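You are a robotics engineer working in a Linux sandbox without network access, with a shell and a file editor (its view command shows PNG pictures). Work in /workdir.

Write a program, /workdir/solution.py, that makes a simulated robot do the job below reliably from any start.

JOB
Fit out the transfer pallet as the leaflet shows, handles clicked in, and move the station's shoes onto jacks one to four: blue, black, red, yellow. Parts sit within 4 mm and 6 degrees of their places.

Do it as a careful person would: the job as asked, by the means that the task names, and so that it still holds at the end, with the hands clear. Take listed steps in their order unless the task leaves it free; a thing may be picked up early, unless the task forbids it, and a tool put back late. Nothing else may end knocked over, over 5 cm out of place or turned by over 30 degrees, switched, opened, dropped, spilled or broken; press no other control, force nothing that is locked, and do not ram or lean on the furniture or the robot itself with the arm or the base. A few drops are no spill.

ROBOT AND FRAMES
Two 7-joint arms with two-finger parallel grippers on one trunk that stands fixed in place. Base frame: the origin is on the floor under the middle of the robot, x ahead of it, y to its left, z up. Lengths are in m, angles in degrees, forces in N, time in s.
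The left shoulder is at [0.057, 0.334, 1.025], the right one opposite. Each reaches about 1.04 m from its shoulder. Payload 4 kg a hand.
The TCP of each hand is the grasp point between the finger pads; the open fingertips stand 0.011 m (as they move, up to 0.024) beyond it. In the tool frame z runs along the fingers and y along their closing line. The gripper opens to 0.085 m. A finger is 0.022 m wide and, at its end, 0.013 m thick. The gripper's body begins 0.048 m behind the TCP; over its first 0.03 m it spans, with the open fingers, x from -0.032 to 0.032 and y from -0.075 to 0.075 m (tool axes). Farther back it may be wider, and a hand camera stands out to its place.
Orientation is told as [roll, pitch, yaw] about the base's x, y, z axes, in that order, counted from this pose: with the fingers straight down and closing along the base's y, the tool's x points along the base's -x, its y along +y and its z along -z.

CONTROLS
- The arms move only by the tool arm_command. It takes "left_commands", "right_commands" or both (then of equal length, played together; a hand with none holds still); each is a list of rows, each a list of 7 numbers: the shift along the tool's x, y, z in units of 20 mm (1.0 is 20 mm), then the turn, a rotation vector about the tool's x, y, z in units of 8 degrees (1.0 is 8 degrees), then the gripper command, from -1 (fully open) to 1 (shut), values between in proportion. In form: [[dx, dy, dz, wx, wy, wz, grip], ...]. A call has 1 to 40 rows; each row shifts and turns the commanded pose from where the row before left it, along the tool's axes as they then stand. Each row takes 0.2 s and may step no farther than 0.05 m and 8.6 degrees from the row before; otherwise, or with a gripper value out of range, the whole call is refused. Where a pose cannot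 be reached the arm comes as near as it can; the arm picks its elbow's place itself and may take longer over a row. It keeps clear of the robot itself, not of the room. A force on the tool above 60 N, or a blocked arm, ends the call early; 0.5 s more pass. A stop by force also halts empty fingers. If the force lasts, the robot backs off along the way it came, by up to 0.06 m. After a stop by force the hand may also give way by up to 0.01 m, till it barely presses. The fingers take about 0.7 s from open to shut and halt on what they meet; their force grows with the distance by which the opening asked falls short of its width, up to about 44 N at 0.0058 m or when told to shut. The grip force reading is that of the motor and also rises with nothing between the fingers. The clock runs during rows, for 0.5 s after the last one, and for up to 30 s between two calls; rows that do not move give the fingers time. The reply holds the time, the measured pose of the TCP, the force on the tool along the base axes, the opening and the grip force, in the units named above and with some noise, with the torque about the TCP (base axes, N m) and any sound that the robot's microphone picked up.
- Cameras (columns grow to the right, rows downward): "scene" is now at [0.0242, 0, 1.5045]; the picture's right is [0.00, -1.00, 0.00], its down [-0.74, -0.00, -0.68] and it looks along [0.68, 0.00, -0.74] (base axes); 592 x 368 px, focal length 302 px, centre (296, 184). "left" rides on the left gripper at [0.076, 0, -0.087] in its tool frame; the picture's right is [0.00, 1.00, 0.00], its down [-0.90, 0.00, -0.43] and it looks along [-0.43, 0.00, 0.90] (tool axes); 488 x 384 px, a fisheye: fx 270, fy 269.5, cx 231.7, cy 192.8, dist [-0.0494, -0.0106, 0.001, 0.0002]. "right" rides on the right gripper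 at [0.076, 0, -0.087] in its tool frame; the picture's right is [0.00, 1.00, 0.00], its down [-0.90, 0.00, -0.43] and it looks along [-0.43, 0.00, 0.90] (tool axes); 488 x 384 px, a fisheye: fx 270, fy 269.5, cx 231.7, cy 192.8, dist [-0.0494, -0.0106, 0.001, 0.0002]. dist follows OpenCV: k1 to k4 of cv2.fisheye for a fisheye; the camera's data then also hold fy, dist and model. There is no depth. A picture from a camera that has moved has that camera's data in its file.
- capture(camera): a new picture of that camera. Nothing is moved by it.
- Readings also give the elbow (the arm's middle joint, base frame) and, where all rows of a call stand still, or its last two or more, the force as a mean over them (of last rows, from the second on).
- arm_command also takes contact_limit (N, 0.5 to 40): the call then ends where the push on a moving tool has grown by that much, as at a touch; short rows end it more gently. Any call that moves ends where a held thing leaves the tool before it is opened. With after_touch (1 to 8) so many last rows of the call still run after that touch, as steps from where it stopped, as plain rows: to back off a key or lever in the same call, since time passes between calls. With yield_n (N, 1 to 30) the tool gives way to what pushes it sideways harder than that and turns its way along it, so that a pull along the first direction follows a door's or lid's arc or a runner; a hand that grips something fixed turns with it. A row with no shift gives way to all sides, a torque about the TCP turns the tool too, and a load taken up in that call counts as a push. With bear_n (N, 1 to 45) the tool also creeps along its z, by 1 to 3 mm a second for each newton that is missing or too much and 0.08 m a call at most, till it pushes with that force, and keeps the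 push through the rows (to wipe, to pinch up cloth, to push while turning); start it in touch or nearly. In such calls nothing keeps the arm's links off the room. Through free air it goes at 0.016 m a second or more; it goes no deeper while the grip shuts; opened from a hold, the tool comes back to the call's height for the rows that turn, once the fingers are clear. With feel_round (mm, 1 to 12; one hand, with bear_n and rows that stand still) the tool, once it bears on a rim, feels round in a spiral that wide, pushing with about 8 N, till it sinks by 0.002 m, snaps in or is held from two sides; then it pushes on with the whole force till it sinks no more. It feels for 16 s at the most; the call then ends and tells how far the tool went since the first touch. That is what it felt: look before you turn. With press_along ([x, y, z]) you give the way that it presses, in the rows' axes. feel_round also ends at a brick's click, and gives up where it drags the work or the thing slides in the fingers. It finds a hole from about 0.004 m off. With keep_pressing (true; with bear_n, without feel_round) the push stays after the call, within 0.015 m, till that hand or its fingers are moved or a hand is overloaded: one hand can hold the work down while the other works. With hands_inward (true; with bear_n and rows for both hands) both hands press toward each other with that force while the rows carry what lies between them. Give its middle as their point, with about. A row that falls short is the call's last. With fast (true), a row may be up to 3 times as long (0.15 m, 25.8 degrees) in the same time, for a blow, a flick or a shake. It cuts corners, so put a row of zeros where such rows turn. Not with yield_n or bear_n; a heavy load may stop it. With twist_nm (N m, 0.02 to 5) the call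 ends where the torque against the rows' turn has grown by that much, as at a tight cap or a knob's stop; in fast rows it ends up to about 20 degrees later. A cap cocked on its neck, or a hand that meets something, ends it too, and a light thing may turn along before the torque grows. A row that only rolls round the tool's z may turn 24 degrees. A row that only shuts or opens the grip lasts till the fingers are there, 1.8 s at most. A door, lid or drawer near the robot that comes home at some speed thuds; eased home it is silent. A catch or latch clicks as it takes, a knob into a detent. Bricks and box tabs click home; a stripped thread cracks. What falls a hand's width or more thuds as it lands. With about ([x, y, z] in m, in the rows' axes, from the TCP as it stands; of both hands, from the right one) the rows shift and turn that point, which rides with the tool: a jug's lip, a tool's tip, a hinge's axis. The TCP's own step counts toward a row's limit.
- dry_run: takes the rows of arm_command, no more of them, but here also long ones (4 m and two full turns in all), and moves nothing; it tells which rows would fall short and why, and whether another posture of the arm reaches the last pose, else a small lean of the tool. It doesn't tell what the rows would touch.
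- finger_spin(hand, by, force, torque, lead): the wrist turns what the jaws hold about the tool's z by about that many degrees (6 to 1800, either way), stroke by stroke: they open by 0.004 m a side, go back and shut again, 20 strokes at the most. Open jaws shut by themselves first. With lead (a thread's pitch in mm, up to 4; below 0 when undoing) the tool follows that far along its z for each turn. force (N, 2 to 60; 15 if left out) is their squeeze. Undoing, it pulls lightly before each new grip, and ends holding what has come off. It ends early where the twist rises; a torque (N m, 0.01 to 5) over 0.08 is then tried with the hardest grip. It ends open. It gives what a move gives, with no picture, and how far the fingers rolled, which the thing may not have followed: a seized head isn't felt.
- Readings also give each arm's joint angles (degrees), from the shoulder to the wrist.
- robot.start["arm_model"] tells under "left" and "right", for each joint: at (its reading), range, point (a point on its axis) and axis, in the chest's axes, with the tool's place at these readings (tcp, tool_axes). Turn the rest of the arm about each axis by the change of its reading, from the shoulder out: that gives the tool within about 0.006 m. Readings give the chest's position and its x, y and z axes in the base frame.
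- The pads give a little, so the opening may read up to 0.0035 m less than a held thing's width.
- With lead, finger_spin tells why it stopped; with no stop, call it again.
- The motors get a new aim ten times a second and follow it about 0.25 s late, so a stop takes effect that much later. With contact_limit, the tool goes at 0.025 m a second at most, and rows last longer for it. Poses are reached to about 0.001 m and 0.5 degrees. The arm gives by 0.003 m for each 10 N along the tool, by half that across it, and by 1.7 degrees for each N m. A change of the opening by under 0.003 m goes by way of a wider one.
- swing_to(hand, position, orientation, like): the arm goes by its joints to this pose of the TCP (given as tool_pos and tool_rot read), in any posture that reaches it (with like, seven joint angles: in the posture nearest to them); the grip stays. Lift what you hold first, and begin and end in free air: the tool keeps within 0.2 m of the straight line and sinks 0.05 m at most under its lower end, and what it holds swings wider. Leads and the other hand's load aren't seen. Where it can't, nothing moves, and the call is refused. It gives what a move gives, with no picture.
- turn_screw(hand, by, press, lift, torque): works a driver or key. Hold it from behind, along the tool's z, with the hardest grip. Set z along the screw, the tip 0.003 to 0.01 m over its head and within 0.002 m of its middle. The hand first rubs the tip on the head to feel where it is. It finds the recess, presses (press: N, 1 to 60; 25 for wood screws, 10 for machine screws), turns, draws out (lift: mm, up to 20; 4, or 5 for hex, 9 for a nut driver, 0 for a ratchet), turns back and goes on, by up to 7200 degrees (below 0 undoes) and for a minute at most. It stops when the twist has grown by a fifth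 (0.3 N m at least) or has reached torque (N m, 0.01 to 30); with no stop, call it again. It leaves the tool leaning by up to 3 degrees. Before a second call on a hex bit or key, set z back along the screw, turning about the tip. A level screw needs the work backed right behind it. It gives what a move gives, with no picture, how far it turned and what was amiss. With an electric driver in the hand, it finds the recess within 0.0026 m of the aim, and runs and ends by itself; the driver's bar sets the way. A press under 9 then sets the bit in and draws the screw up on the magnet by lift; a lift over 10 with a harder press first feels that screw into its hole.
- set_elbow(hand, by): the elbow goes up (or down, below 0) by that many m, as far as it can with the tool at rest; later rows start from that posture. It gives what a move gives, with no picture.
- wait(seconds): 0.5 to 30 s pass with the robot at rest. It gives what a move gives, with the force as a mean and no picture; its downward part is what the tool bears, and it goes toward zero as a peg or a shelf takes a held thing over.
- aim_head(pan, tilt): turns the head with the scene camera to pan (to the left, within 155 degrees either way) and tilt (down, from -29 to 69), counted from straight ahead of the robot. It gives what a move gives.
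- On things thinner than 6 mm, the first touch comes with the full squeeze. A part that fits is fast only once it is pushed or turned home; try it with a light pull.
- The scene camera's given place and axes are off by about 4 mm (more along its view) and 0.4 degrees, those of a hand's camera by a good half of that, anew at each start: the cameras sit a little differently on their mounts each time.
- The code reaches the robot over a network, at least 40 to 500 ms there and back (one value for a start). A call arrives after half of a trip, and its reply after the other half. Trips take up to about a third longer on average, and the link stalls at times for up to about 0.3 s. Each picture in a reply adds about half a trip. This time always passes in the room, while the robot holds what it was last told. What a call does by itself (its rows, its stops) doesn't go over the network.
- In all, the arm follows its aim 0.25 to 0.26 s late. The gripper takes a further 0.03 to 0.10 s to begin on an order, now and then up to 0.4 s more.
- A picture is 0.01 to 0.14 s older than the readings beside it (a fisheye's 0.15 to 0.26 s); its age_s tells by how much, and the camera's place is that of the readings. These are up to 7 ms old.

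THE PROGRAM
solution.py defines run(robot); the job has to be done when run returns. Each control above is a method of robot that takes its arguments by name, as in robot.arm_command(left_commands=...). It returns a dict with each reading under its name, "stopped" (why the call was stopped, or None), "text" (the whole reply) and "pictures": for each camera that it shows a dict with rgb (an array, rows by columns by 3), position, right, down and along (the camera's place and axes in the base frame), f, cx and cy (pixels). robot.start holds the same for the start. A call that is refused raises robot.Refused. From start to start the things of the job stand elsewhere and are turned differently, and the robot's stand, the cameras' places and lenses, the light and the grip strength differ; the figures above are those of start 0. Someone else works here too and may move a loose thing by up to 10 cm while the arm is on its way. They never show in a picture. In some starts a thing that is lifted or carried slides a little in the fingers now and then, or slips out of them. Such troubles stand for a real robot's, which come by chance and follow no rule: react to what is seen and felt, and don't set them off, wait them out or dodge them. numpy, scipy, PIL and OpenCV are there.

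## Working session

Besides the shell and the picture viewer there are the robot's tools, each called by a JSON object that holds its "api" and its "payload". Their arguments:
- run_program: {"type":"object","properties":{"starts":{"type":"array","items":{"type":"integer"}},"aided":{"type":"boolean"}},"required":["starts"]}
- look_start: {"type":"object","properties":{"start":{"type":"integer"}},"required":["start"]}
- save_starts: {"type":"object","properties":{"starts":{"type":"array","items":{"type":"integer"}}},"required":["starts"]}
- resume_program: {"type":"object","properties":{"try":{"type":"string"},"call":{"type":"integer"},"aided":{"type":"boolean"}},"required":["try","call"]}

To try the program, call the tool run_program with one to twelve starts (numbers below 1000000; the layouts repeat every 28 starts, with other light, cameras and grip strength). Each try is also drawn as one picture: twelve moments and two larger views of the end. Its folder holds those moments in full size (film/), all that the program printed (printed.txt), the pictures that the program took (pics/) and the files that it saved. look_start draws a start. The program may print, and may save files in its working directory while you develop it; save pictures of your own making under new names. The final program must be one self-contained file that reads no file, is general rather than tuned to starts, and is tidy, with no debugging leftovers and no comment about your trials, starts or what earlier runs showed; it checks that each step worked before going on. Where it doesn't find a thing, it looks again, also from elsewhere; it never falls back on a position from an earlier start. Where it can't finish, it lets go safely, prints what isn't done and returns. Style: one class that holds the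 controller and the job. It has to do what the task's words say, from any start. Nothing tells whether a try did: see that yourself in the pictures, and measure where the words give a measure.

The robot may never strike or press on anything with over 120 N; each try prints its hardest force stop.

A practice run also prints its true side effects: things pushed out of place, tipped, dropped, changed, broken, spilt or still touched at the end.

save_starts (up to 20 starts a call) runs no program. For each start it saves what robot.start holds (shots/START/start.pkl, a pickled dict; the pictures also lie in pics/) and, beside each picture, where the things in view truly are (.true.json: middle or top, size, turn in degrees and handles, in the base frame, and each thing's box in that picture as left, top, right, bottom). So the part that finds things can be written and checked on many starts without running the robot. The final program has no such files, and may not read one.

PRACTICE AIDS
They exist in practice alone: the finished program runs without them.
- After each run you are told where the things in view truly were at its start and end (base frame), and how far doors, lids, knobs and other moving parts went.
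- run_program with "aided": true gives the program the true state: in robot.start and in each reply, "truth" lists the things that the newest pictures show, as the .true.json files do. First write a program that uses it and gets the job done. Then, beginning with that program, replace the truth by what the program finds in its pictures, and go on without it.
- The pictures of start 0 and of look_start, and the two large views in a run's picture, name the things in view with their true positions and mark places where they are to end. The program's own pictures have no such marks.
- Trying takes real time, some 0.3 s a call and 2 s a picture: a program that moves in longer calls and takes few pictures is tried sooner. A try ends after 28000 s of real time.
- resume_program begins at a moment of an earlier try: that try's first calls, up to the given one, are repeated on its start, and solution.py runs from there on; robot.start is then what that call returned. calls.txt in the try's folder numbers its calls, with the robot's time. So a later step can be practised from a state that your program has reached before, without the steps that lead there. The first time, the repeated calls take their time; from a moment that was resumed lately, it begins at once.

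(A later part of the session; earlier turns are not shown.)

View /tmp/t89.png

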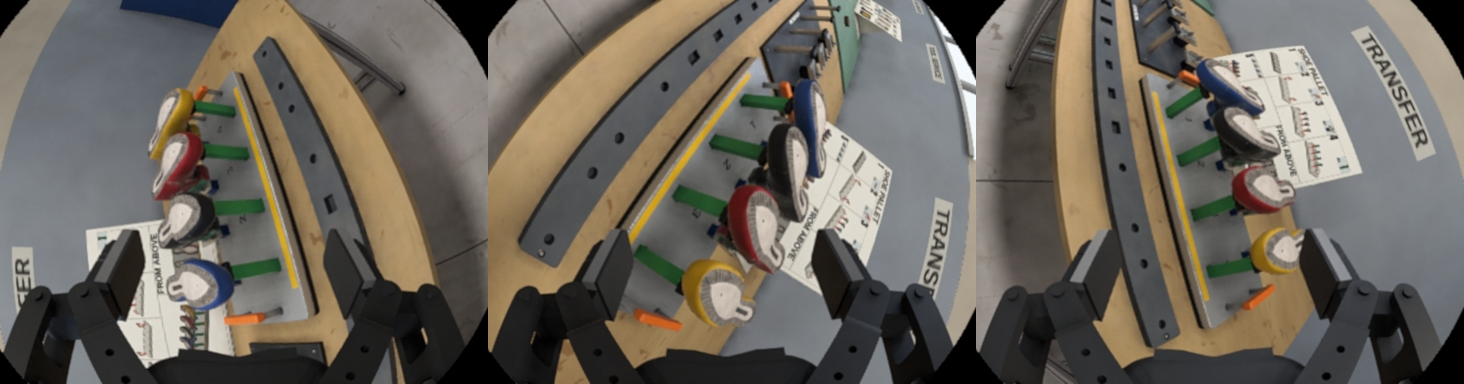

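{"api": "run_program", "payload": {"starts": [289,290,291,292,293,294,295,296,297,298]}}

```text
start 289: the program ran to its end; ended at 1973 s after 914 calls; force stops 0; side effects: none; picture: runs/035_start289/film.png
truly, at the start (base frame, m): jack post middle [0.532, 0.337, 0.774], turned 170.0 degrees; toe rest middle [0.522, 0.029, 0.788], turned 129.0 degrees; jack post middle [0.558, 0.448, 0.774], turned 22.0 degrees; toe rest middle [0.712, 0.044, 0.788], turned 177.0 degrees; jack post middle [0.653, 0.47, 0.774], turned 62.0 degrees; toe rest middle [0.63, 0.078, 0.788], turned 33.0 degrees; jack post middle [0.549, 0.124, 0.774], turned -120.0 degrees; toe rest middle [0.546, -0.388, 0.788], turned -114.0 degrees; small lasted shoe middle [0.765, 0.501, 0.765], turned 1.0 degrees; small lasted shoe middle [0.759, 0.281, 0.828], turned 180.0 degrees; small lasted shoe middle [0.759, 0.193, 0.828], turned 180.0 degrees; small lasted shoe middle [0.759, 0.105, 0.828], turned 180.0 degrees; pallet handle middle [0.593, -0.205, 0.774], turned 0.0 degrees; pallet handle middle [0.593, -0.33, 0.774], turned 0.0 degrees; transfer pallet middle [0.76, -0.195, 0.752], turned -90.0 degrees
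truly, at the end (base frame, m): jack post middle [0.818, -0.239, 0.784], turned 90.0 degrees; toe rest middle [0.703, -0.238, 0.798], turned -90.0 degrees; toe rest middle [0.702, -0.151, 0.798], turned -90.0 degrees; jack post middle [0.818, -0.063, 0.784], turned 90.0 degrees; toe rest middle [0.702, -0.063, 0.798], turned -89.0 degrees; jack post middle [0.818, -0.326, 0.784], turned -90.0 degrees; toe rest middle [0.702, -0.326, 0.798], turned -90.0 degrees; small lasted shoe middle [0.759, -0.238, 0.841], turned -178.0 degrees; small lasted shoe middle [0.759, -0.062, 0.841], turned -180.0 degrees; small lasted shoe middle [0.759, -0.324, 0.841], turned 179.0 degrees; small lasted shoe middle [0.759, -0.149, 0.841], turned 180.0 degrees; pallet handle middle [0.76, 0.002, 0.781], turned 90.0 degrees; pallet handle middle [0.76, -0.392, 0.781], turned 90.0 degrees
Setback: the rest has left the right hand
Setback: the left hand did not shut on the rest
Setback: the right hand did not shut on the rest
Setback: the right hand did not shut on the rest
Setback: the blue has left the left hand
Setback: the black has left the left hand
Setback: the red has shifted
The pallet is fitted out.

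start 290: the program ran to its end; ended at 1498 s after 600 calls; force stops 0; side effects: none; picture: runs/035_start290/film.png
truly, at the start (base frame, m): jack post middle [0.593, 0.3, 0.778], turned -90.0 degrees; toe rest middle [0.55, -0.043, 0.788], turned -53.0 degrees; jack post middle [0.642, 0.454, 0.774], turned 19.0 degrees; toe rest middle [0.635, -0.219, 0.788], turned -117.0 degrees; jack post middle [0.593, 0.16, 0.778], turned -90.0 degrees; toe rest middle [0.524, 0.137, 0.788], turned -180.0 degrees; jack post middle [0.593, 0.09, 0.778], turned -90.0 degrees; toe rest middle [0.575, -0.478, 0.788], turned -54.0 degrees; small lasted shoe middle [0.74, 0.449, 0.769], turned 52.0 degrees; small lasted shoe middle [0.759, 0.231, 0.828], turned 180.0 degrees; small lasted shoe middle [0.759, 0.143, 0.828], turned 180.0 degrees; small lasted shoe middle [0.759, 0.055, 0.828], turned 180.0 degrees; pallet handle middle [0.593, -0.255, 0.774], turned 0.0 degrees; pallet handle middle [0.593, -0.38, 0.774], turned 0.0 degrees
truly, at the end (base frame, m): toe rest middle [0.702, -0.201, 0.798], turned 90.0 degrees; jack post middle [0.818, -0.113, 0.784], turned 90.0 degrees; toe rest middle [0.702, -0.289, 0.798], turned -90.0 degrees; jack post middle [0.818, -0.289, 0.784], turned -90.0 degrees; toe rest middle [0.703, -0.113, 0.798], turned -90.0 degrees; jack post middle [0.818, -0.377, 0.784], turned -90.0 degrees; toe rest middle [0.703, -0.377, 0.798], turned -90.0 degrees; small lasted shoe middle [0.759, -0.287, 0.841], turned 180.0 degrees; small lasted shoe middle [0.759, -0.111, 0.841], turned 179.0 degrees; small lasted shoe middle [0.759, -0.374, 0.841], turned 179.0 degrees; small lasted shoe middle [0.759, -0.199,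 0.841], turned 179.0 degrees; pallet handle middle [0.76, -0.048, 0.781], turned -90.0 degrees; pallet handle middle [0.76, -0.442, 0.781], turned 90.0 degrees; scrap tray middle [0.645, 0.9, 0.755], turned -90.0 degrees
Setback: the red has left the left hand
Setback: the red has left the left hand
The pallet is fitted out.

start 291: the program ran to its end; ended at 928 s after 487 calls; force stops 0; side effects: none; picture: runs/035_start291/film.png
truly, at the start (base frame, m): jack post middle [0.551, 0.29, 0.774], turned 170.0 degrees; toe rest middle [0.631, 0.264, 0.788], turned 53.0 degrees; jack post middle [0.571, 0.415, 0.774], turned -57.0 degrees; toe rest middle [0.53, -0.272, 0.788], turned -142.0 degrees; jack post middle [0.738, 0.436, 0.774], turned 44.0 degrees; toe rest middle [0.633, 0.031, 0.788], turned 123.0 degrees; jack post middle [0.541, 0.018, 0.774], turned 18.0 degrees; toe rest middle [0.63, -0.304, 0.788], turned 17.0 degrees; small lasted shoe middle [0.759, 0.319, 0.828], turned 180.0 degrees; small lasted shoe middle [0.759, 0.231, 0.828], turned 180.0 degrees; small lasted shoe middle [0.759, 0.143, 0.828], turned 180.0 degrees; small lasted shoe middle [0.759, 0.055, 0.828], turned 180.0 degrees; pallet handle middle [0.593, -0.255, 0.774], turned 0.0 degrees; pallet handle middle [0.593, -0.38, 0.774], turned 0.0 degrees; transfer pallet middle [0.76, -0.245, 0.752], turned -90.0 degrees
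truly, at the end (base frame, m): jack post middle [0.818, -0.289, 0.784], turned 91.0 degrees; toe rest middle [0.702, -0.113, 0.798], turned 90.0 degrees; toe rest middle [0.702, -0.288, 0.798], turned -90.0 degrees; jack post middle [0.817, -0.113, 0.784], turned 89.0 degrees; toe rest middle [0.701, -0.201, 0.798], turned 89.0 degrees; jack post middle [0.818, -0.376, 0.784], turned -90.0 degrees; toe rest middle [0.702, -0.377, 0.798], turned -90.0 degrees; small lasted shoe middle [0.759, -0.287, 0.841], turned -180.0 degrees; small lasted shoe middle [0.759, -0.11, 0.841], turned 179.0 degrees; small lasted shoe middle [0.759, -0.375, 0.841], turned 180.0 degrees; small lasted shoe middle [0.759, -0.198, 0.841], turned 179.0 degrees; pallet handle middle [0.76, -0.048, 0.781], turned 91.0 degrees; pallet handle middle [0.76, -0.442, 0.781], turned 90.0 degrees; scrap tray middle [0.645, 0.9, 0.755], turned -90.0 degrees
The pallet is fitted out.

start 292: the program ran to its end; ended at 1060 s after 472 calls; force stops 0; side effects: none; picture: runs/035_start292/film.png
truly, at the start (base frame, m): jack post middle [0.657, 0.446, 0.774], turned -110.0 degrees; toe rest middle [0.56, -0.043, 0.788], turned 89.0 degrees; jack post middle [0.553, 0.237, 0.774], turned 27.0 degrees; toe rest middle [0.633, -0.108, 0.788], turned -85.0 degrees; jack post middle [0.593, 0.16, 0.778], turned -90.0 degrees; toe rest middle [0.64, -0.238, 0.788], turned -110.0 degrees; jack post middle [0.593, 0.09, 0.778], turned -90.0 degrees; toe rest middle [0.549, 0.01, 0.788], turned 59.0 degrees; small lasted shoe middle [0.759, 0.319, 0.828], turned 180.0 degrees; small lasted shoe middle [0.759, 0.231, 0.828], turned 180.0 degrees; small lasted shoe middle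 [0.759, 0.143, 0.828], turned 180.0 degrees; small lasted shoe middle [0.759, 0.055, 0.828], turned 180.0 degrees; pallet handle middle [0.593, -0.255, 0.774], turned 0.0 degrees; pallet handle middle [0.593, -0.38, 0.774], turned 0.0 degrees; transfer pallet middle [0.76, -0.245, 0.752], turned -90.0 degrees
truly, at the end (base frame, m): jack post middle [0.818, -0.113, 0.784], turned -89.0 degrees; toe rest middle [0.702, -0.201, 0.798], turned 89.0 degrees; toe rest middle [0.702, -0.289, 0.798], turned -90.0 degrees; jack post middle [0.818, -0.289, 0.784], turned -90.0 degrees; toe rest middle [0.702, -0.377, 0.798], turned 90.0 degrees; jack post middle [0.817, -0.377, 0.784], turned -90.0 degrees; toe rest middle [0.703, -0.113, 0.798], turned -90.0 degrees; small lasted shoe middle [0.759, -0.286, 0.841], turned 179.0 degrees; small lasted shoe middle [0.759, -0.113, 0.841], turned -177.0 degrees; small lasted shoe middle [0.758, -0.376, 0.841], turned 180.0 degrees; small lasted shoe middle [0.759, -0.198, 0.841], turned 179.0 degrees; pallet handle middle [0.76, -0.048, 0.781], turned -90.0 degrees; pallet handle middle [0.76, -0.442, 0.781], turned 90.0 degrees; scrap tray middle [0.645, 0.9, 0.755], turned -90.0 degrees
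Setback: the blue has slid in the fingers
The pallet is fitted out.

start 293: the program ran to its end; ended at 1076 s after 514 calls; force stops 0; side effects: none; picture: runs/035_start293/film.png
truly, at the start (base frame, m): jack post middle [0.57, 0.355, 0.774], turned -80.0 degrees; toe rest middle [0.631, -0.213, 0.788], turned -24.0 degrees; jack post middle [0.537, 0.238, 0.774], turned 22.0 degrees; toe rest middle [0.552, 0.051, 0.788], turned 63.0 degrees; jack post middle [0.593, 0.16, 0.778], turned -90.0 degrees; toe rest middle [0.527, -0.008, 0.788], turned 160.0 degrees; jack post middle [0.532, -0.234, 0.774], turned -180.0 degrees; toe rest middle [0.639, 0.054, 0.788], turned -72.0 degrees; small lasted shoe middle [0.735, 0.373, 0.771], turned -52.0 degrees; small lasted shoe middle [0.759, 0.231, 0.828], turned 180.0 degrees; small lasted shoe middle [0.759, 0.143, 0.828], turned 180.0 degrees; small lasted shoe middle [0.759, 0.055, 0.828], turned 180.0 degrees; pallet handle middle [0.593, -0.255, 0.774], turned 0.0 degrees; pallet handle middle [0.593, -0.38, 0.774], turned 0.0 degrees; transfer pallet middle [0.76, -0.245, 0.752], turned -90.0 degrees
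truly, at the end (base frame, m): jack post middle [0.818, -0.113, 0.784], turned -91.0 degrees; toe rest middle [0.703, -0.377, 0.798], turned -90.0 degrees; toe rest middle [0.702, -0.201, 0.798], turned 90.0 degrees; jack post middle [0.818, -0.289, 0.784], turned -90.0 degrees; toe rest middle [0.703, -0.288, 0.798], turned -90.0 degrees; jack post middle [0.818, -0.377, 0.784], turned 90.0 degrees; toe rest middle [0.702, -0.113, 0.798], turned -90.0 degrees; small lasted shoe middle [0.76, -0.286, 0.841], turned 179.0 degrees; small lasted shoe middle [0.76, -0.112, 0.841], turned -179.0 degrees; small lasted shoe middle [0.759, -0.374, 0.841], turned 178.0 degrees; small lasted shoe middle [0.759, -0.198, 0.841], turned 179.0 degrees; pallet handle middle [0.76, -0.048, 0.781], turned -90.0 degrees; pallet handle middle [0.76, -0.442, 0.781], turned 90.0 degrees; scrap tray middle [0.645, 0.9, 0.755], turned -90.0 degrees
Setback: something near the post has moved
The pallet is fitted out.

start 294: the program ran to its end; ended at 1068 s after 497 calls; force stops 0; side effects: none; picture: runs/035_start294/film.png
truly, at the start (base frame, m): jack post middle [0.593, 0.3, 0.778], turned -90.0 degrees; toe rest middle [0.543, -0.079, 0.788], turned -67.0 degrees; jack post middle [0.548, 0.228, 0.774], turned 51.0 degrees; toe rest middle [0.536, 0.003, 0.788], turned -82.0 degrees; jack post middle [0.593, 0.16, 0.778], turned -90.0 degrees; toe rest middle [0.552, -0.19, 0.788], turned -101.0 degrees; jack post middle [0.593, 0.09, 0.778], turned -90.0 degrees; toe rest middle [0.535, -0.322, 0.788], turned 165.0 degrees; small lasted shoe middle [0.617, 0.388, 0.772], turned -159.0 degrees; small lasted shoe middle [0.759, 0.231, 0.828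], turned 180.0 degrees; small lasted shoe middle [0.759, 0.143, 0.828], turned 180.0 degrees; small lasted shoe middle [0.759, 0.055, 0.828], turned 180.0 degrees; pallet handle middle [0.593, -0.255, 0.774], turned 0.0 degrees; pallet handle middle [0.593, -0.38, 0.774], turned 0.0 degrees; transfer pallet middle [0.76, -0.245, 0.752], turned -90.0 degrees
truly, at the end (base frame, m): jack post middle [0.818, -0.113, 0.784], turned -89.0 degrees; toe rest middle [0.702, -0.2, 0.798], turned -90.0 degrees; jack post middle [0.818, -0.2, 0.784], turned -90.0 degrees; toe rest middle [0.702, -0.113, 0.798], turned 91.0 degrees; jack post middle [0.817, -0.289, 0.784], turned -90.0 degrees; toe rest middle [0.702, -0.289, 0.798], turned -90.0 degrees; jack post middle [0.818, -0.377, 0.784], turned -90.0 degrees; toe rest middle [0.702, -0.377, 0.798], turned 89.0 degrees; small lasted shoe middle [0.758, -0.287, 0.841], turned 180.0 degrees; small lasted shoe middle [0.759, -0.112, 0.841], turned -179.0 degrees; small lasted shoe middle [0.759, -0.375, 0.841], turned -180.0 degrees; small lasted shoe middle [0.758, -0.198, 0.841], turned 180.0 degrees; pallet handle middle [0.76, -0.048, 0.781], turned -90.0 degrees; pallet handle middle [0.76, -0.442, 0.781], turned 90.0 degrees; scrap tray middle [0.645, 0.9, 0.755], turned -90.0 degrees
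The pallet is fitted out.

start 295: the program ran to its end; ended at 1733 s after 838 calls; force stops 0; side effects: none; picture: runs/035_start295/film.png
truly, at the start (base frame, m): jack post middle [0.551, 0.275, 0.774], turned 26.0 degrees; toe rest middle [0.525, -0.004, 0.788], turned -157.0 degrees; jack post middle [0.554, 0.17, 0.774], turned -180.0 degrees; toe rest middle [0.542, -0.251, 0.788], turned -169.0 degrees; jack post middle [0.536, -0.092, 0.774], turned -15.0 degrees; toe rest middle [0.634, -0.226, 0.788], turned 89.0 degrees; jack post middle [0.63, 0.073, 0.774], turned -171.0 degrees; toe rest middle [0.552, -0.192, 0.788], turned 37.0 degrees; small lasted shoe middle [0.699, 0.381, 0.772], turned -177.0 degrees; small lasted shoe middle [0.759, 0.231, 0.828], turned 180.0 degrees; small lasted shoe middle [0.759, 0.143, 0.828], turned 180.0 degrees; small lasted shoe middle [0.759, 0.055, 0.828], turned 180.0 degrees; pallet handle middle [0.593, -0.255, 0.774], turned 0.0 degrees; pallet handle middle [0.593, -0.38, 0.774], turned 0.0 degrees
truly, at the end (base frame, m): jack post middle [0.818, -0.113, 0.784], turned 91.0 degrees; toe rest middle [0.701, -0.113, 0.798], turned -90.0 degrees; toe rest middle [0.702, -0.376, 0.798], turned 90.0 degrees; jack post middle [0.818, -0.377, 0.784], turned -90.0 degrees; toe rest middle [0.701, -0.289, 0.798], turned -91.0 degrees; jack post middle [0.818, -0.289, 0.784], turned -90.0 degrees; toe rest middle [0.702, -0.201, 0.798], turned 90.0 degrees; small lasted shoe middle [0.758, -0.286, 0.841], turned 179.0 degrees; small lasted shoe middle [0.76, -0.11, 0.841], turned 179.0 degrees; small lasted shoe middle [0.759, -0.373, 0.841], turned 178.0 degrees; small lasted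 shoe middle [0.759, -0.197, 0.841], turned 178.0 degrees; pallet handle middle [0.76, -0.048, 0.781], turned -90.0 degrees; pallet handle middle [0.76, -0.442, 0.781], turned 90.0 degrees; scrap tray middle [0.645, 0.9, 0.755], turned -90.0 degrees
Setback: the red has slid in the fingers
Setback: the red has slid in the fingers
The pallet is fitted out.

start 296: the program ran to its end; ended at 1561 s after 713 calls; force stops 0; side effects: none; picture: runs/035_start296/film.png
truly, at the start (base frame, m): jack post middle [0.581, 0.438, 0.774], turned -156.0 degrees; toe rest middle [0.542, -0.281, 0.788], turned -16.0 degrees; jack post middle [0.554, 0.268, 0.774], turned -161.0 degrees; toe rest middle [0.638, -0.078, 0.788], turned -34.0 degrees; jack post middle [0.546, 0.055, 0.774], turned -13.0 degrees; toe rest middle [0.529, 0.165, 0.788], turned 88.0 degrees; jack post middle [0.634, 0.041, 0.774], turned -176.0 degrees; toe rest middle [0.536, -0.355, 0.788], turned -115.0 degrees; small lasted shoe middle [0.841, 0.435, 0.765], turned -63.0 degrees; small lasted shoe middle [0.759, 0.231, 0.828], turned 180.0 degrees; small lasted shoe middle [0.759, 0.143, 0.828], turned 180.0 degrees; small lasted shoe middle [0.759, 0.055, 0.828], turned 180.0 degrees; pallet handle middle [0.593, -0.255, 0.774], turned 0.0 degrees; pallet handle middle [0.593, -0.38, 0.774], turned 0.0 degrees
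truly, at the end (base frame, m): toe rest middle [0.702, -0.289, 0.798], turned 90.0 degrees; toe rest middle [0.702, -0.201, 0.798], turned 90.0 degrees; jack post middle [0.818, -0.289, 0.784], turned -90.0 degrees; toe rest middle [0.701, -0.113, 0.798], turned 90.0 degrees; jack post middle [0.818, -0.377, 0.784], turned -91.0 degrees; toe rest middle [0.701, -0.377, 0.798], turned 90.0 degrees; small lasted shoe middle [0.759, -0.287, 0.841], turned 180.0 degrees; small lasted shoe middle [0.759, -0.111, 0.841], turned 179.0 degrees; small lasted shoe middle [0.759, -0.373, 0.841], turned 178.0 degrees; small lasted shoe middle [0.759, -0.2, 0.841], turned -180.0 degrees; pallet handle middle [0.76, -0.048, 0.78], turned 90.0 degrees; pallet handle middle [0.76, -0.442, 0.781], turned -90.0 degrees; scrap tray middle [0.645, 0.9, 0.755], turned -90.0 degrees
Setback: the black has left the right hand
Setback: something near the blue has moved
Setback: the rest has shifted
The pallet is fitted out.

start 297: the program ran to its end; ended at 968 s after 517 calls; force stops 0; side effects: none; picture: runs/035_start297/film.png
truly, at the start (base frame, m): jack post middle [0.593, 0.35, 0.778], turned -90.0 degrees; toe rest middle [0.634, 0.29, 0.788], turned -81.0 degrees; jack post middle [0.567, 0.433, 0.774], turned 48.0 degrees; toe rest middle [0.546, 0.07, 0.788], turned -10.0 degrees; jack post middle [0.593, 0.21, 0.778], turned -90.0 degrees; toe rest middle [0.542, -0.288, 0.788], turned 7.0 degrees; jack post middle [0.553, -0.051, 0.774], turned 160.0 degrees; toe rest middle [0.63, 0.012, 0.788], turned -173.0 degrees; small lasted shoe middle [0.759, 0.369, 0.828], turned 180.0 degrees; small lasted shoe middle [0.759, 0.281, 0.828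], turned 180.0 degrees; small lasted shoe middle [0.759, 0.193, 0.828], turned 180.0 degrees; small lasted shoe middle [0.759, 0.105, 0.828], turned 180.0 degrees; pallet handle middle [0.593, -0.205, 0.774], turned 0.0 degrees; pallet handle middle [0.593, -0.33, 0.774], turned 0.0 degrees
truly, at the end (base frame, m): toe rest middle [0.702, -0.063, 0.798], turned -90.0 degrees; jack post middle [0.818, -0.063, 0.784], turned 90.0 degrees; toe rest middle [0.702, -0.15, 0.798], turned 89.0 degrees; toe rest middle [0.702, -0.327, 0.798], turned 87.0 degrees; jack post middle [0.818, -0.327, 0.784], turned 90.0 degrees; toe rest middle [0.701, -0.239, 0.798], turned -90.0 degrees; small lasted shoe middle [0.758, -0.237, 0.841], turned -180.0 degrees; small lasted shoe middle [0.759, -0.062, 0.841], turned -179.0 degrees; small lasted shoe middle [0.759, -0.324, 0.841], turned 178.0 degrees; small lasted shoe middle [0.759, -0.149, 0.841], turned -180.0 degrees; pallet handle middle [0.76, 0.002, 0.781], turned 90.0 degrees; pallet handle middle [0.76, -0.392, 0.781], turned -90.0 degrees; scrap tray middle [0.645, 0.95, 0.755], turned -90.0 degrees
The pallet is fitted out.

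start 298: the program ran to its end; ended at 2558 s after 1083 calls; force stops 0; side effects: none; picture: runs/035_start298/film.png
truly, at the start (base frame, m): jack post middle [0.705, 0.417, 0.774], turned 143.0 degrees; toe rest middle [0.643, -0.035, 0.788], turned 98.0 degrees; jack post middle [0.593, 0.23, 0.778], turned -90.0 degrees; toe rest middle [0.558, 0.023, 0.788], turned 99.0 degrees; jack post middle [0.593, 0.16, 0.778], turned -90.0 degrees; toe rest middle [0.551, -0.15, 0.788], turned 64.0 degrees; jack post middle [0.593, 0.09, 0.778], turned -90.0 degrees; toe rest middle [0.618, -0.519, 0.788], turned 124.0 degrees; small lasted shoe middle [0.759, 0.319, 0.828], turned 180.0 degrees; small lasted shoe middle [0.759, 0.231, 0.828], turned 180.0 degrees; small lasted shoe middle [0.759, 0.143, 0.828], turned 180.0 degrees; small lasted shoe middle [0.759, 0.055, 0.828], turned 180.0 degrees; pallet handle middle [0.593, -0.255, 0.774], turned 0.0 degrees; pallet handle middle [0.593, -0.38, 0.774], turned 0.0 degrees
truly, at the end (base frame, m): jack post middle [0.821, -0.114, 0.784], turned 90.0 degrees; toe rest middle [0.703, -0.202, 0.798], turned 89.0 degrees; jack post middle [0.82, -0.203, 0.784], turned -91.0 degrees; toe rest middle [0.704, -0.114, 0.798], turned 90.0 degrees; jack post middle [0.819, -0.29, 0.784], turned -90.0 degrees; toe rest middle [0.703, -0.29, 0.798], turned 90.0 degrees; jack post middle [0.818, -0.379, 0.784], turned 89.0 degrees; toe rest middle [0.703, -0.377, 0.798], turned 90.0 degrees; small lasted shoe middle [0.76, -0.288, 0.841], turned 179.0 degrees; small lasted shoe middle [0.761, -0.114, 0.841], turned -179.0 degrees; small lasted shoe middle [0.76, -0.376, 0.841], turned 179.0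 degrees; small lasted shoe middle [0.761, -0.201, 0.841], turned 180.0 degrees; pallet handle middle [0.763, -0.049, 0.781], turned -90.0 degrees; pallet handle middle [0.76, -0.443, 0.781], turned 90.0 degrees; scrap tray middle [0.645, 0.9, 0.755], turned -90.0 degrees
Setback: the post has slid in the fingers
Setback: the blue has left the left hand
Setback: the rest has shifted
Setback: the blue has slid in the fingers
Setback: something near the black has moved
Setback: the black has left the right hand
Setback: the black is stuck
The pallet is fitted out.
```

View /workdir/runs/035_start298/film.png

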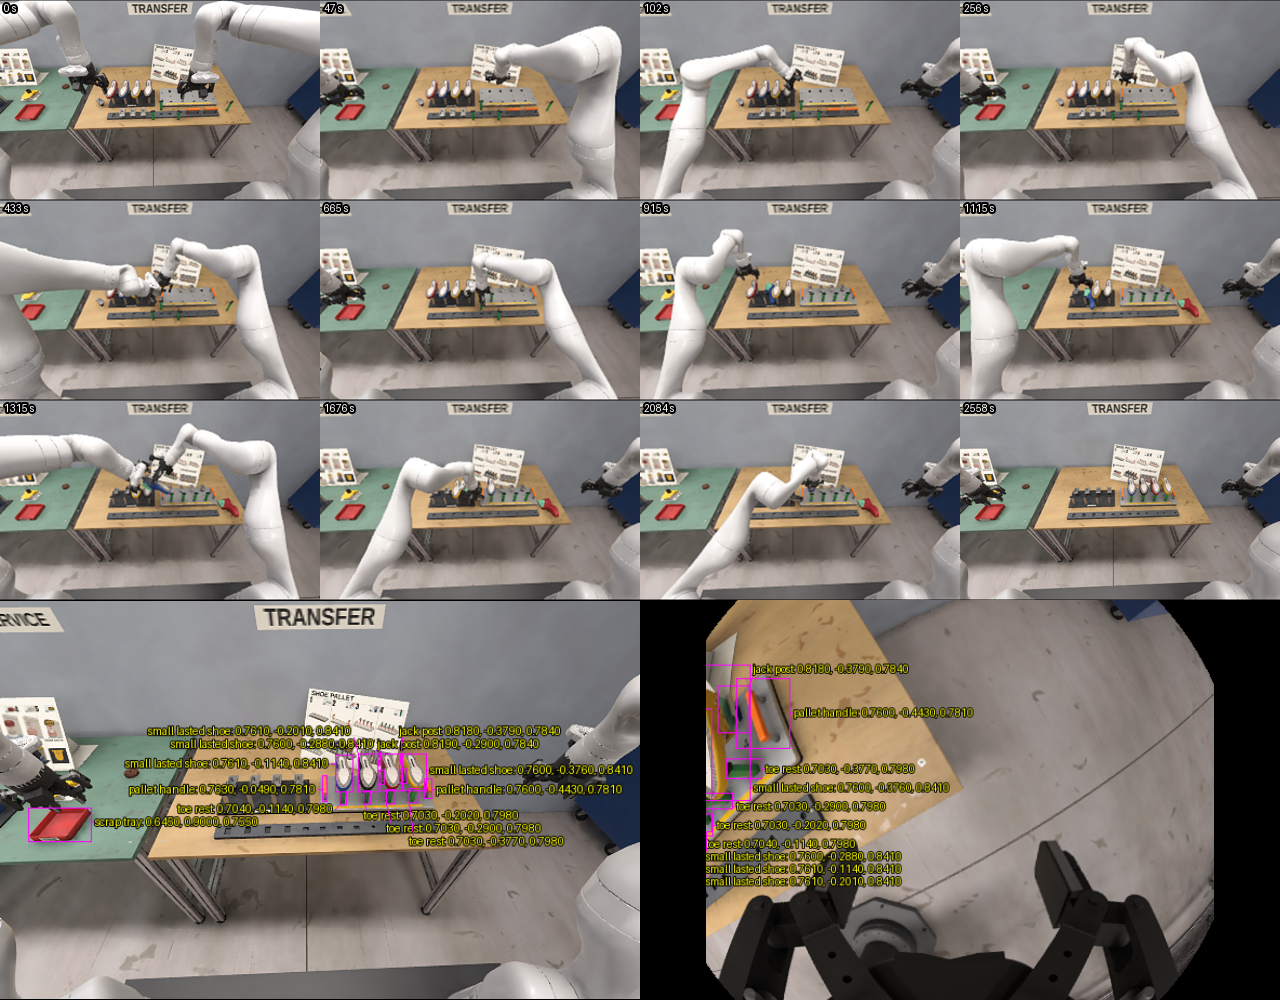

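```bash
cd /workdir; md5sum solution.py dev/solution_033.py runs/035_start298/solution.py runs/033_start270/solution.py; grep -n "^import\|^from\|^class \|open(\|truth\|pickle\|\.save(\|imwrite\|time\.sleep" solution.py; echo ---; grep -n "print(" solution.py; echo ---; grep -n -i "trial\|start [0-9]\|earlier run\|debug\|todo" solution.py; echo ---; grep -n "#" solution.py | cut -c1-190; echo; for s in 289 290 291 292 293 294 295 296 297 298; do echo "$s left:$(grep -c 'has left' runs/035_start$s/printed.txt) slid:$(grep -c 'slid' runs/035_start$s/printed.txt) end: $(tail -1 runs/035_start$s/printed.txt)"; done
```

```text
b053e2d159a82842d1c79c0a946f3ce6  solution.py
b053e2d159a82842d1c79c0a946f3ce6  dev/solution_033.py
b053e2d159a82842d1c79c0a946f3ce6  runs/035_start298/solution.py
b053e2d159a82842d1c79c0a946f3ce6  runs/033_start270/solution.py
7:from contextlib import suppress
8:from functools import lru_cache
9:from itertools import product
10:from types import SimpleNamespace
12:import cv2
13:import numpy as np
14:from scipy.ndimage import gaussian_filter, maximum_filter, minimum_filter1d
15:from scipy.spatial import cKDTree
16:from scipy.spatial.transform import Rotation
1152:class Job:
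---
1182:                print('Setback:', setback)
1213:                print('Setback:', setback)
1216:        print('Not done: ' + '; '.join(undone) if undone else 'The pallet is fitted out.')
---
655:            mount, trial = blocks[1 + cameras.index(view.camera)], SimpleNamespace(**vars(view))
656:            trial.frame = nudged(view.frame, state[mount] + state[own], view.frame)
657:            found = edge_matches(trial, shape, nudged(start, state[:6], axes), reach)
661:                rows[:, mount] = rows[:, own] = -twist_rows(found, trial.frame)
1063:        todo = crowding[usable] > price + 0.1
1064:        opening = whole(grips.widths[usable[todo]] + slack) * MM
1065:        gaps = room(tools[usable[todo]], opening, obstacles)
1066:        cost = np.where(gaps >= margin, price + 3 * ramp(gaps, 0.014, 0.002) ** 2 + 0.5 * ramp(lowest[todo], 0.005, 0), np.inf)
1067:        better = cost < crowding[usable[todo]]
1068:        crowding[usable[todo][better]], openings[usable[todo][better]] = cost[better], opening[better]
---
22:# ---------------------------------------------------------------- poses
90:# ---------------------------------------------------------------- meshes
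206:# ---------------------------------------------------------------- the things
208:BENCH_HEIGHT = 0.74                     # m; nominal, until it has been measured
209:BAYS = (132, 44, -44, -132)             # y of jacks one to four on the pallet and on the station
215:# A lasted shoe, sole up, from toe to heel, with its origin at the thimble's mouth. For each section: x, then
216:# (y, z) of the insole's edge, the feather edge, the widest place, the flank, the collar and the top's edge on
217:# one side, and y of the same six on the other side.
310:# ---------------------------------------------------------------- the hands
368:# ---------------------------------------------------------------- pictures
487:# ---------------------------------------------------------------- finding a thing by its colours
543:# ---------------------------------------------------------------- placing a thing by its edges
667:# ---------------------------------------------------------------- searching the bench
670:SURE, STILL, PLAIN = 0.52, 0.46, 0.72     # least quality of a find; least match of a known thing; a match beyond doubt
834:# ---------------------------------------------------------------- the arms
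839:FINGERS_DOWN = np.diag([-1.0, 1.0, -1.0])       # the tool's axes when its orientation reads zero
945:# ---------------------------------------------------------------- grips
947:# Where a part may be pinched: a point (mm), the axis along which the fingers close, and a cost for that place.
957:SHOE_SAG = ((-120, -95, -75, -58, -46, -34, -26, -18, -8, 10),      # the x (mm) at which the pads touch a shoe, and the cost of
958:            (6.0, 4.0, 3.5, 6.0, 1.0, 0.0, 0.0, 0.5, 2.5, 6.0))     # the sagging or squeezing out that comes of it
959:DEPTHS = ((18, 0), (10, 0.1), (3, 0.5), (-3, 1.0))      # fingertips beyond the site (mm), and the cost of so shallow a grip
960:SLACKS = ((0.026, 0), (0.016, 0.2), (0.010, 0.6), (0.006, 0.7))     # opening beyond the part's width, and the cost of so little
962:DETOUR, HAND_OVER, LAST_RESORT = 3.0, 3.5, 40.0        # what it costs to set a part down, to pass it on, and to see no way on
1040:        if point[0] < -0.06 and abs(tips[0, 2]) > 0.72:       # taken end on, a shoe's tapering toe squeezes out
1111:# ---------------------------------------------------------------- the job
1120:            'leaflet': (0, 0.1, 0.34)}      # height of the origin (mm), range of x from the pallet's (m)
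1122:           'shoe': [turn('YX', 5, 78), turn('YX', 5, -78), turn('x', 180)]}     # how parts can be left on the bench
1123:FARTHEST = 0.84         # m ahead; parts that lie farther out are hard to reach
1218:    # ------------------------------------------------------------ what goes where
1293:    # ------------------------------------------------------------ planning
1339:        def tipping(frames):        # a part that has swung in the fingers swings on when it is tipped
1487:    # ------------------------------------------------------------ moving
1631:    # ------------------------------------------------------------ seeing
1853:    # ------------------------------------------------------------ handling
2116:            if touch > target.depth + 0.002 and touch - self.height_over(part, seat) > 0.75 * target.depth:      # it hangs lower than it seemed

289 left:3 slid:0 end: The pallet is fitted out.
290 left:2 slid:0 end: The pallet is fitted out.
291 left:0 slid:0 end: The pallet is fitted out.
292 left:0 slid:1 end: The pallet is fitted out.
293 left:0 slid:0 end: The pallet is fitted out.
294 left:0 slid:0 end: The pallet is fitted out.
295 left:0 slid:2 end: The pallet is fitted out.
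296 left:1 slid:0 end: The pallet is fitted out.
297 left:0 slid:0 end: The pallet is fitted out.
298 left:2 slid:2 end: The pallet is fitted out.
```

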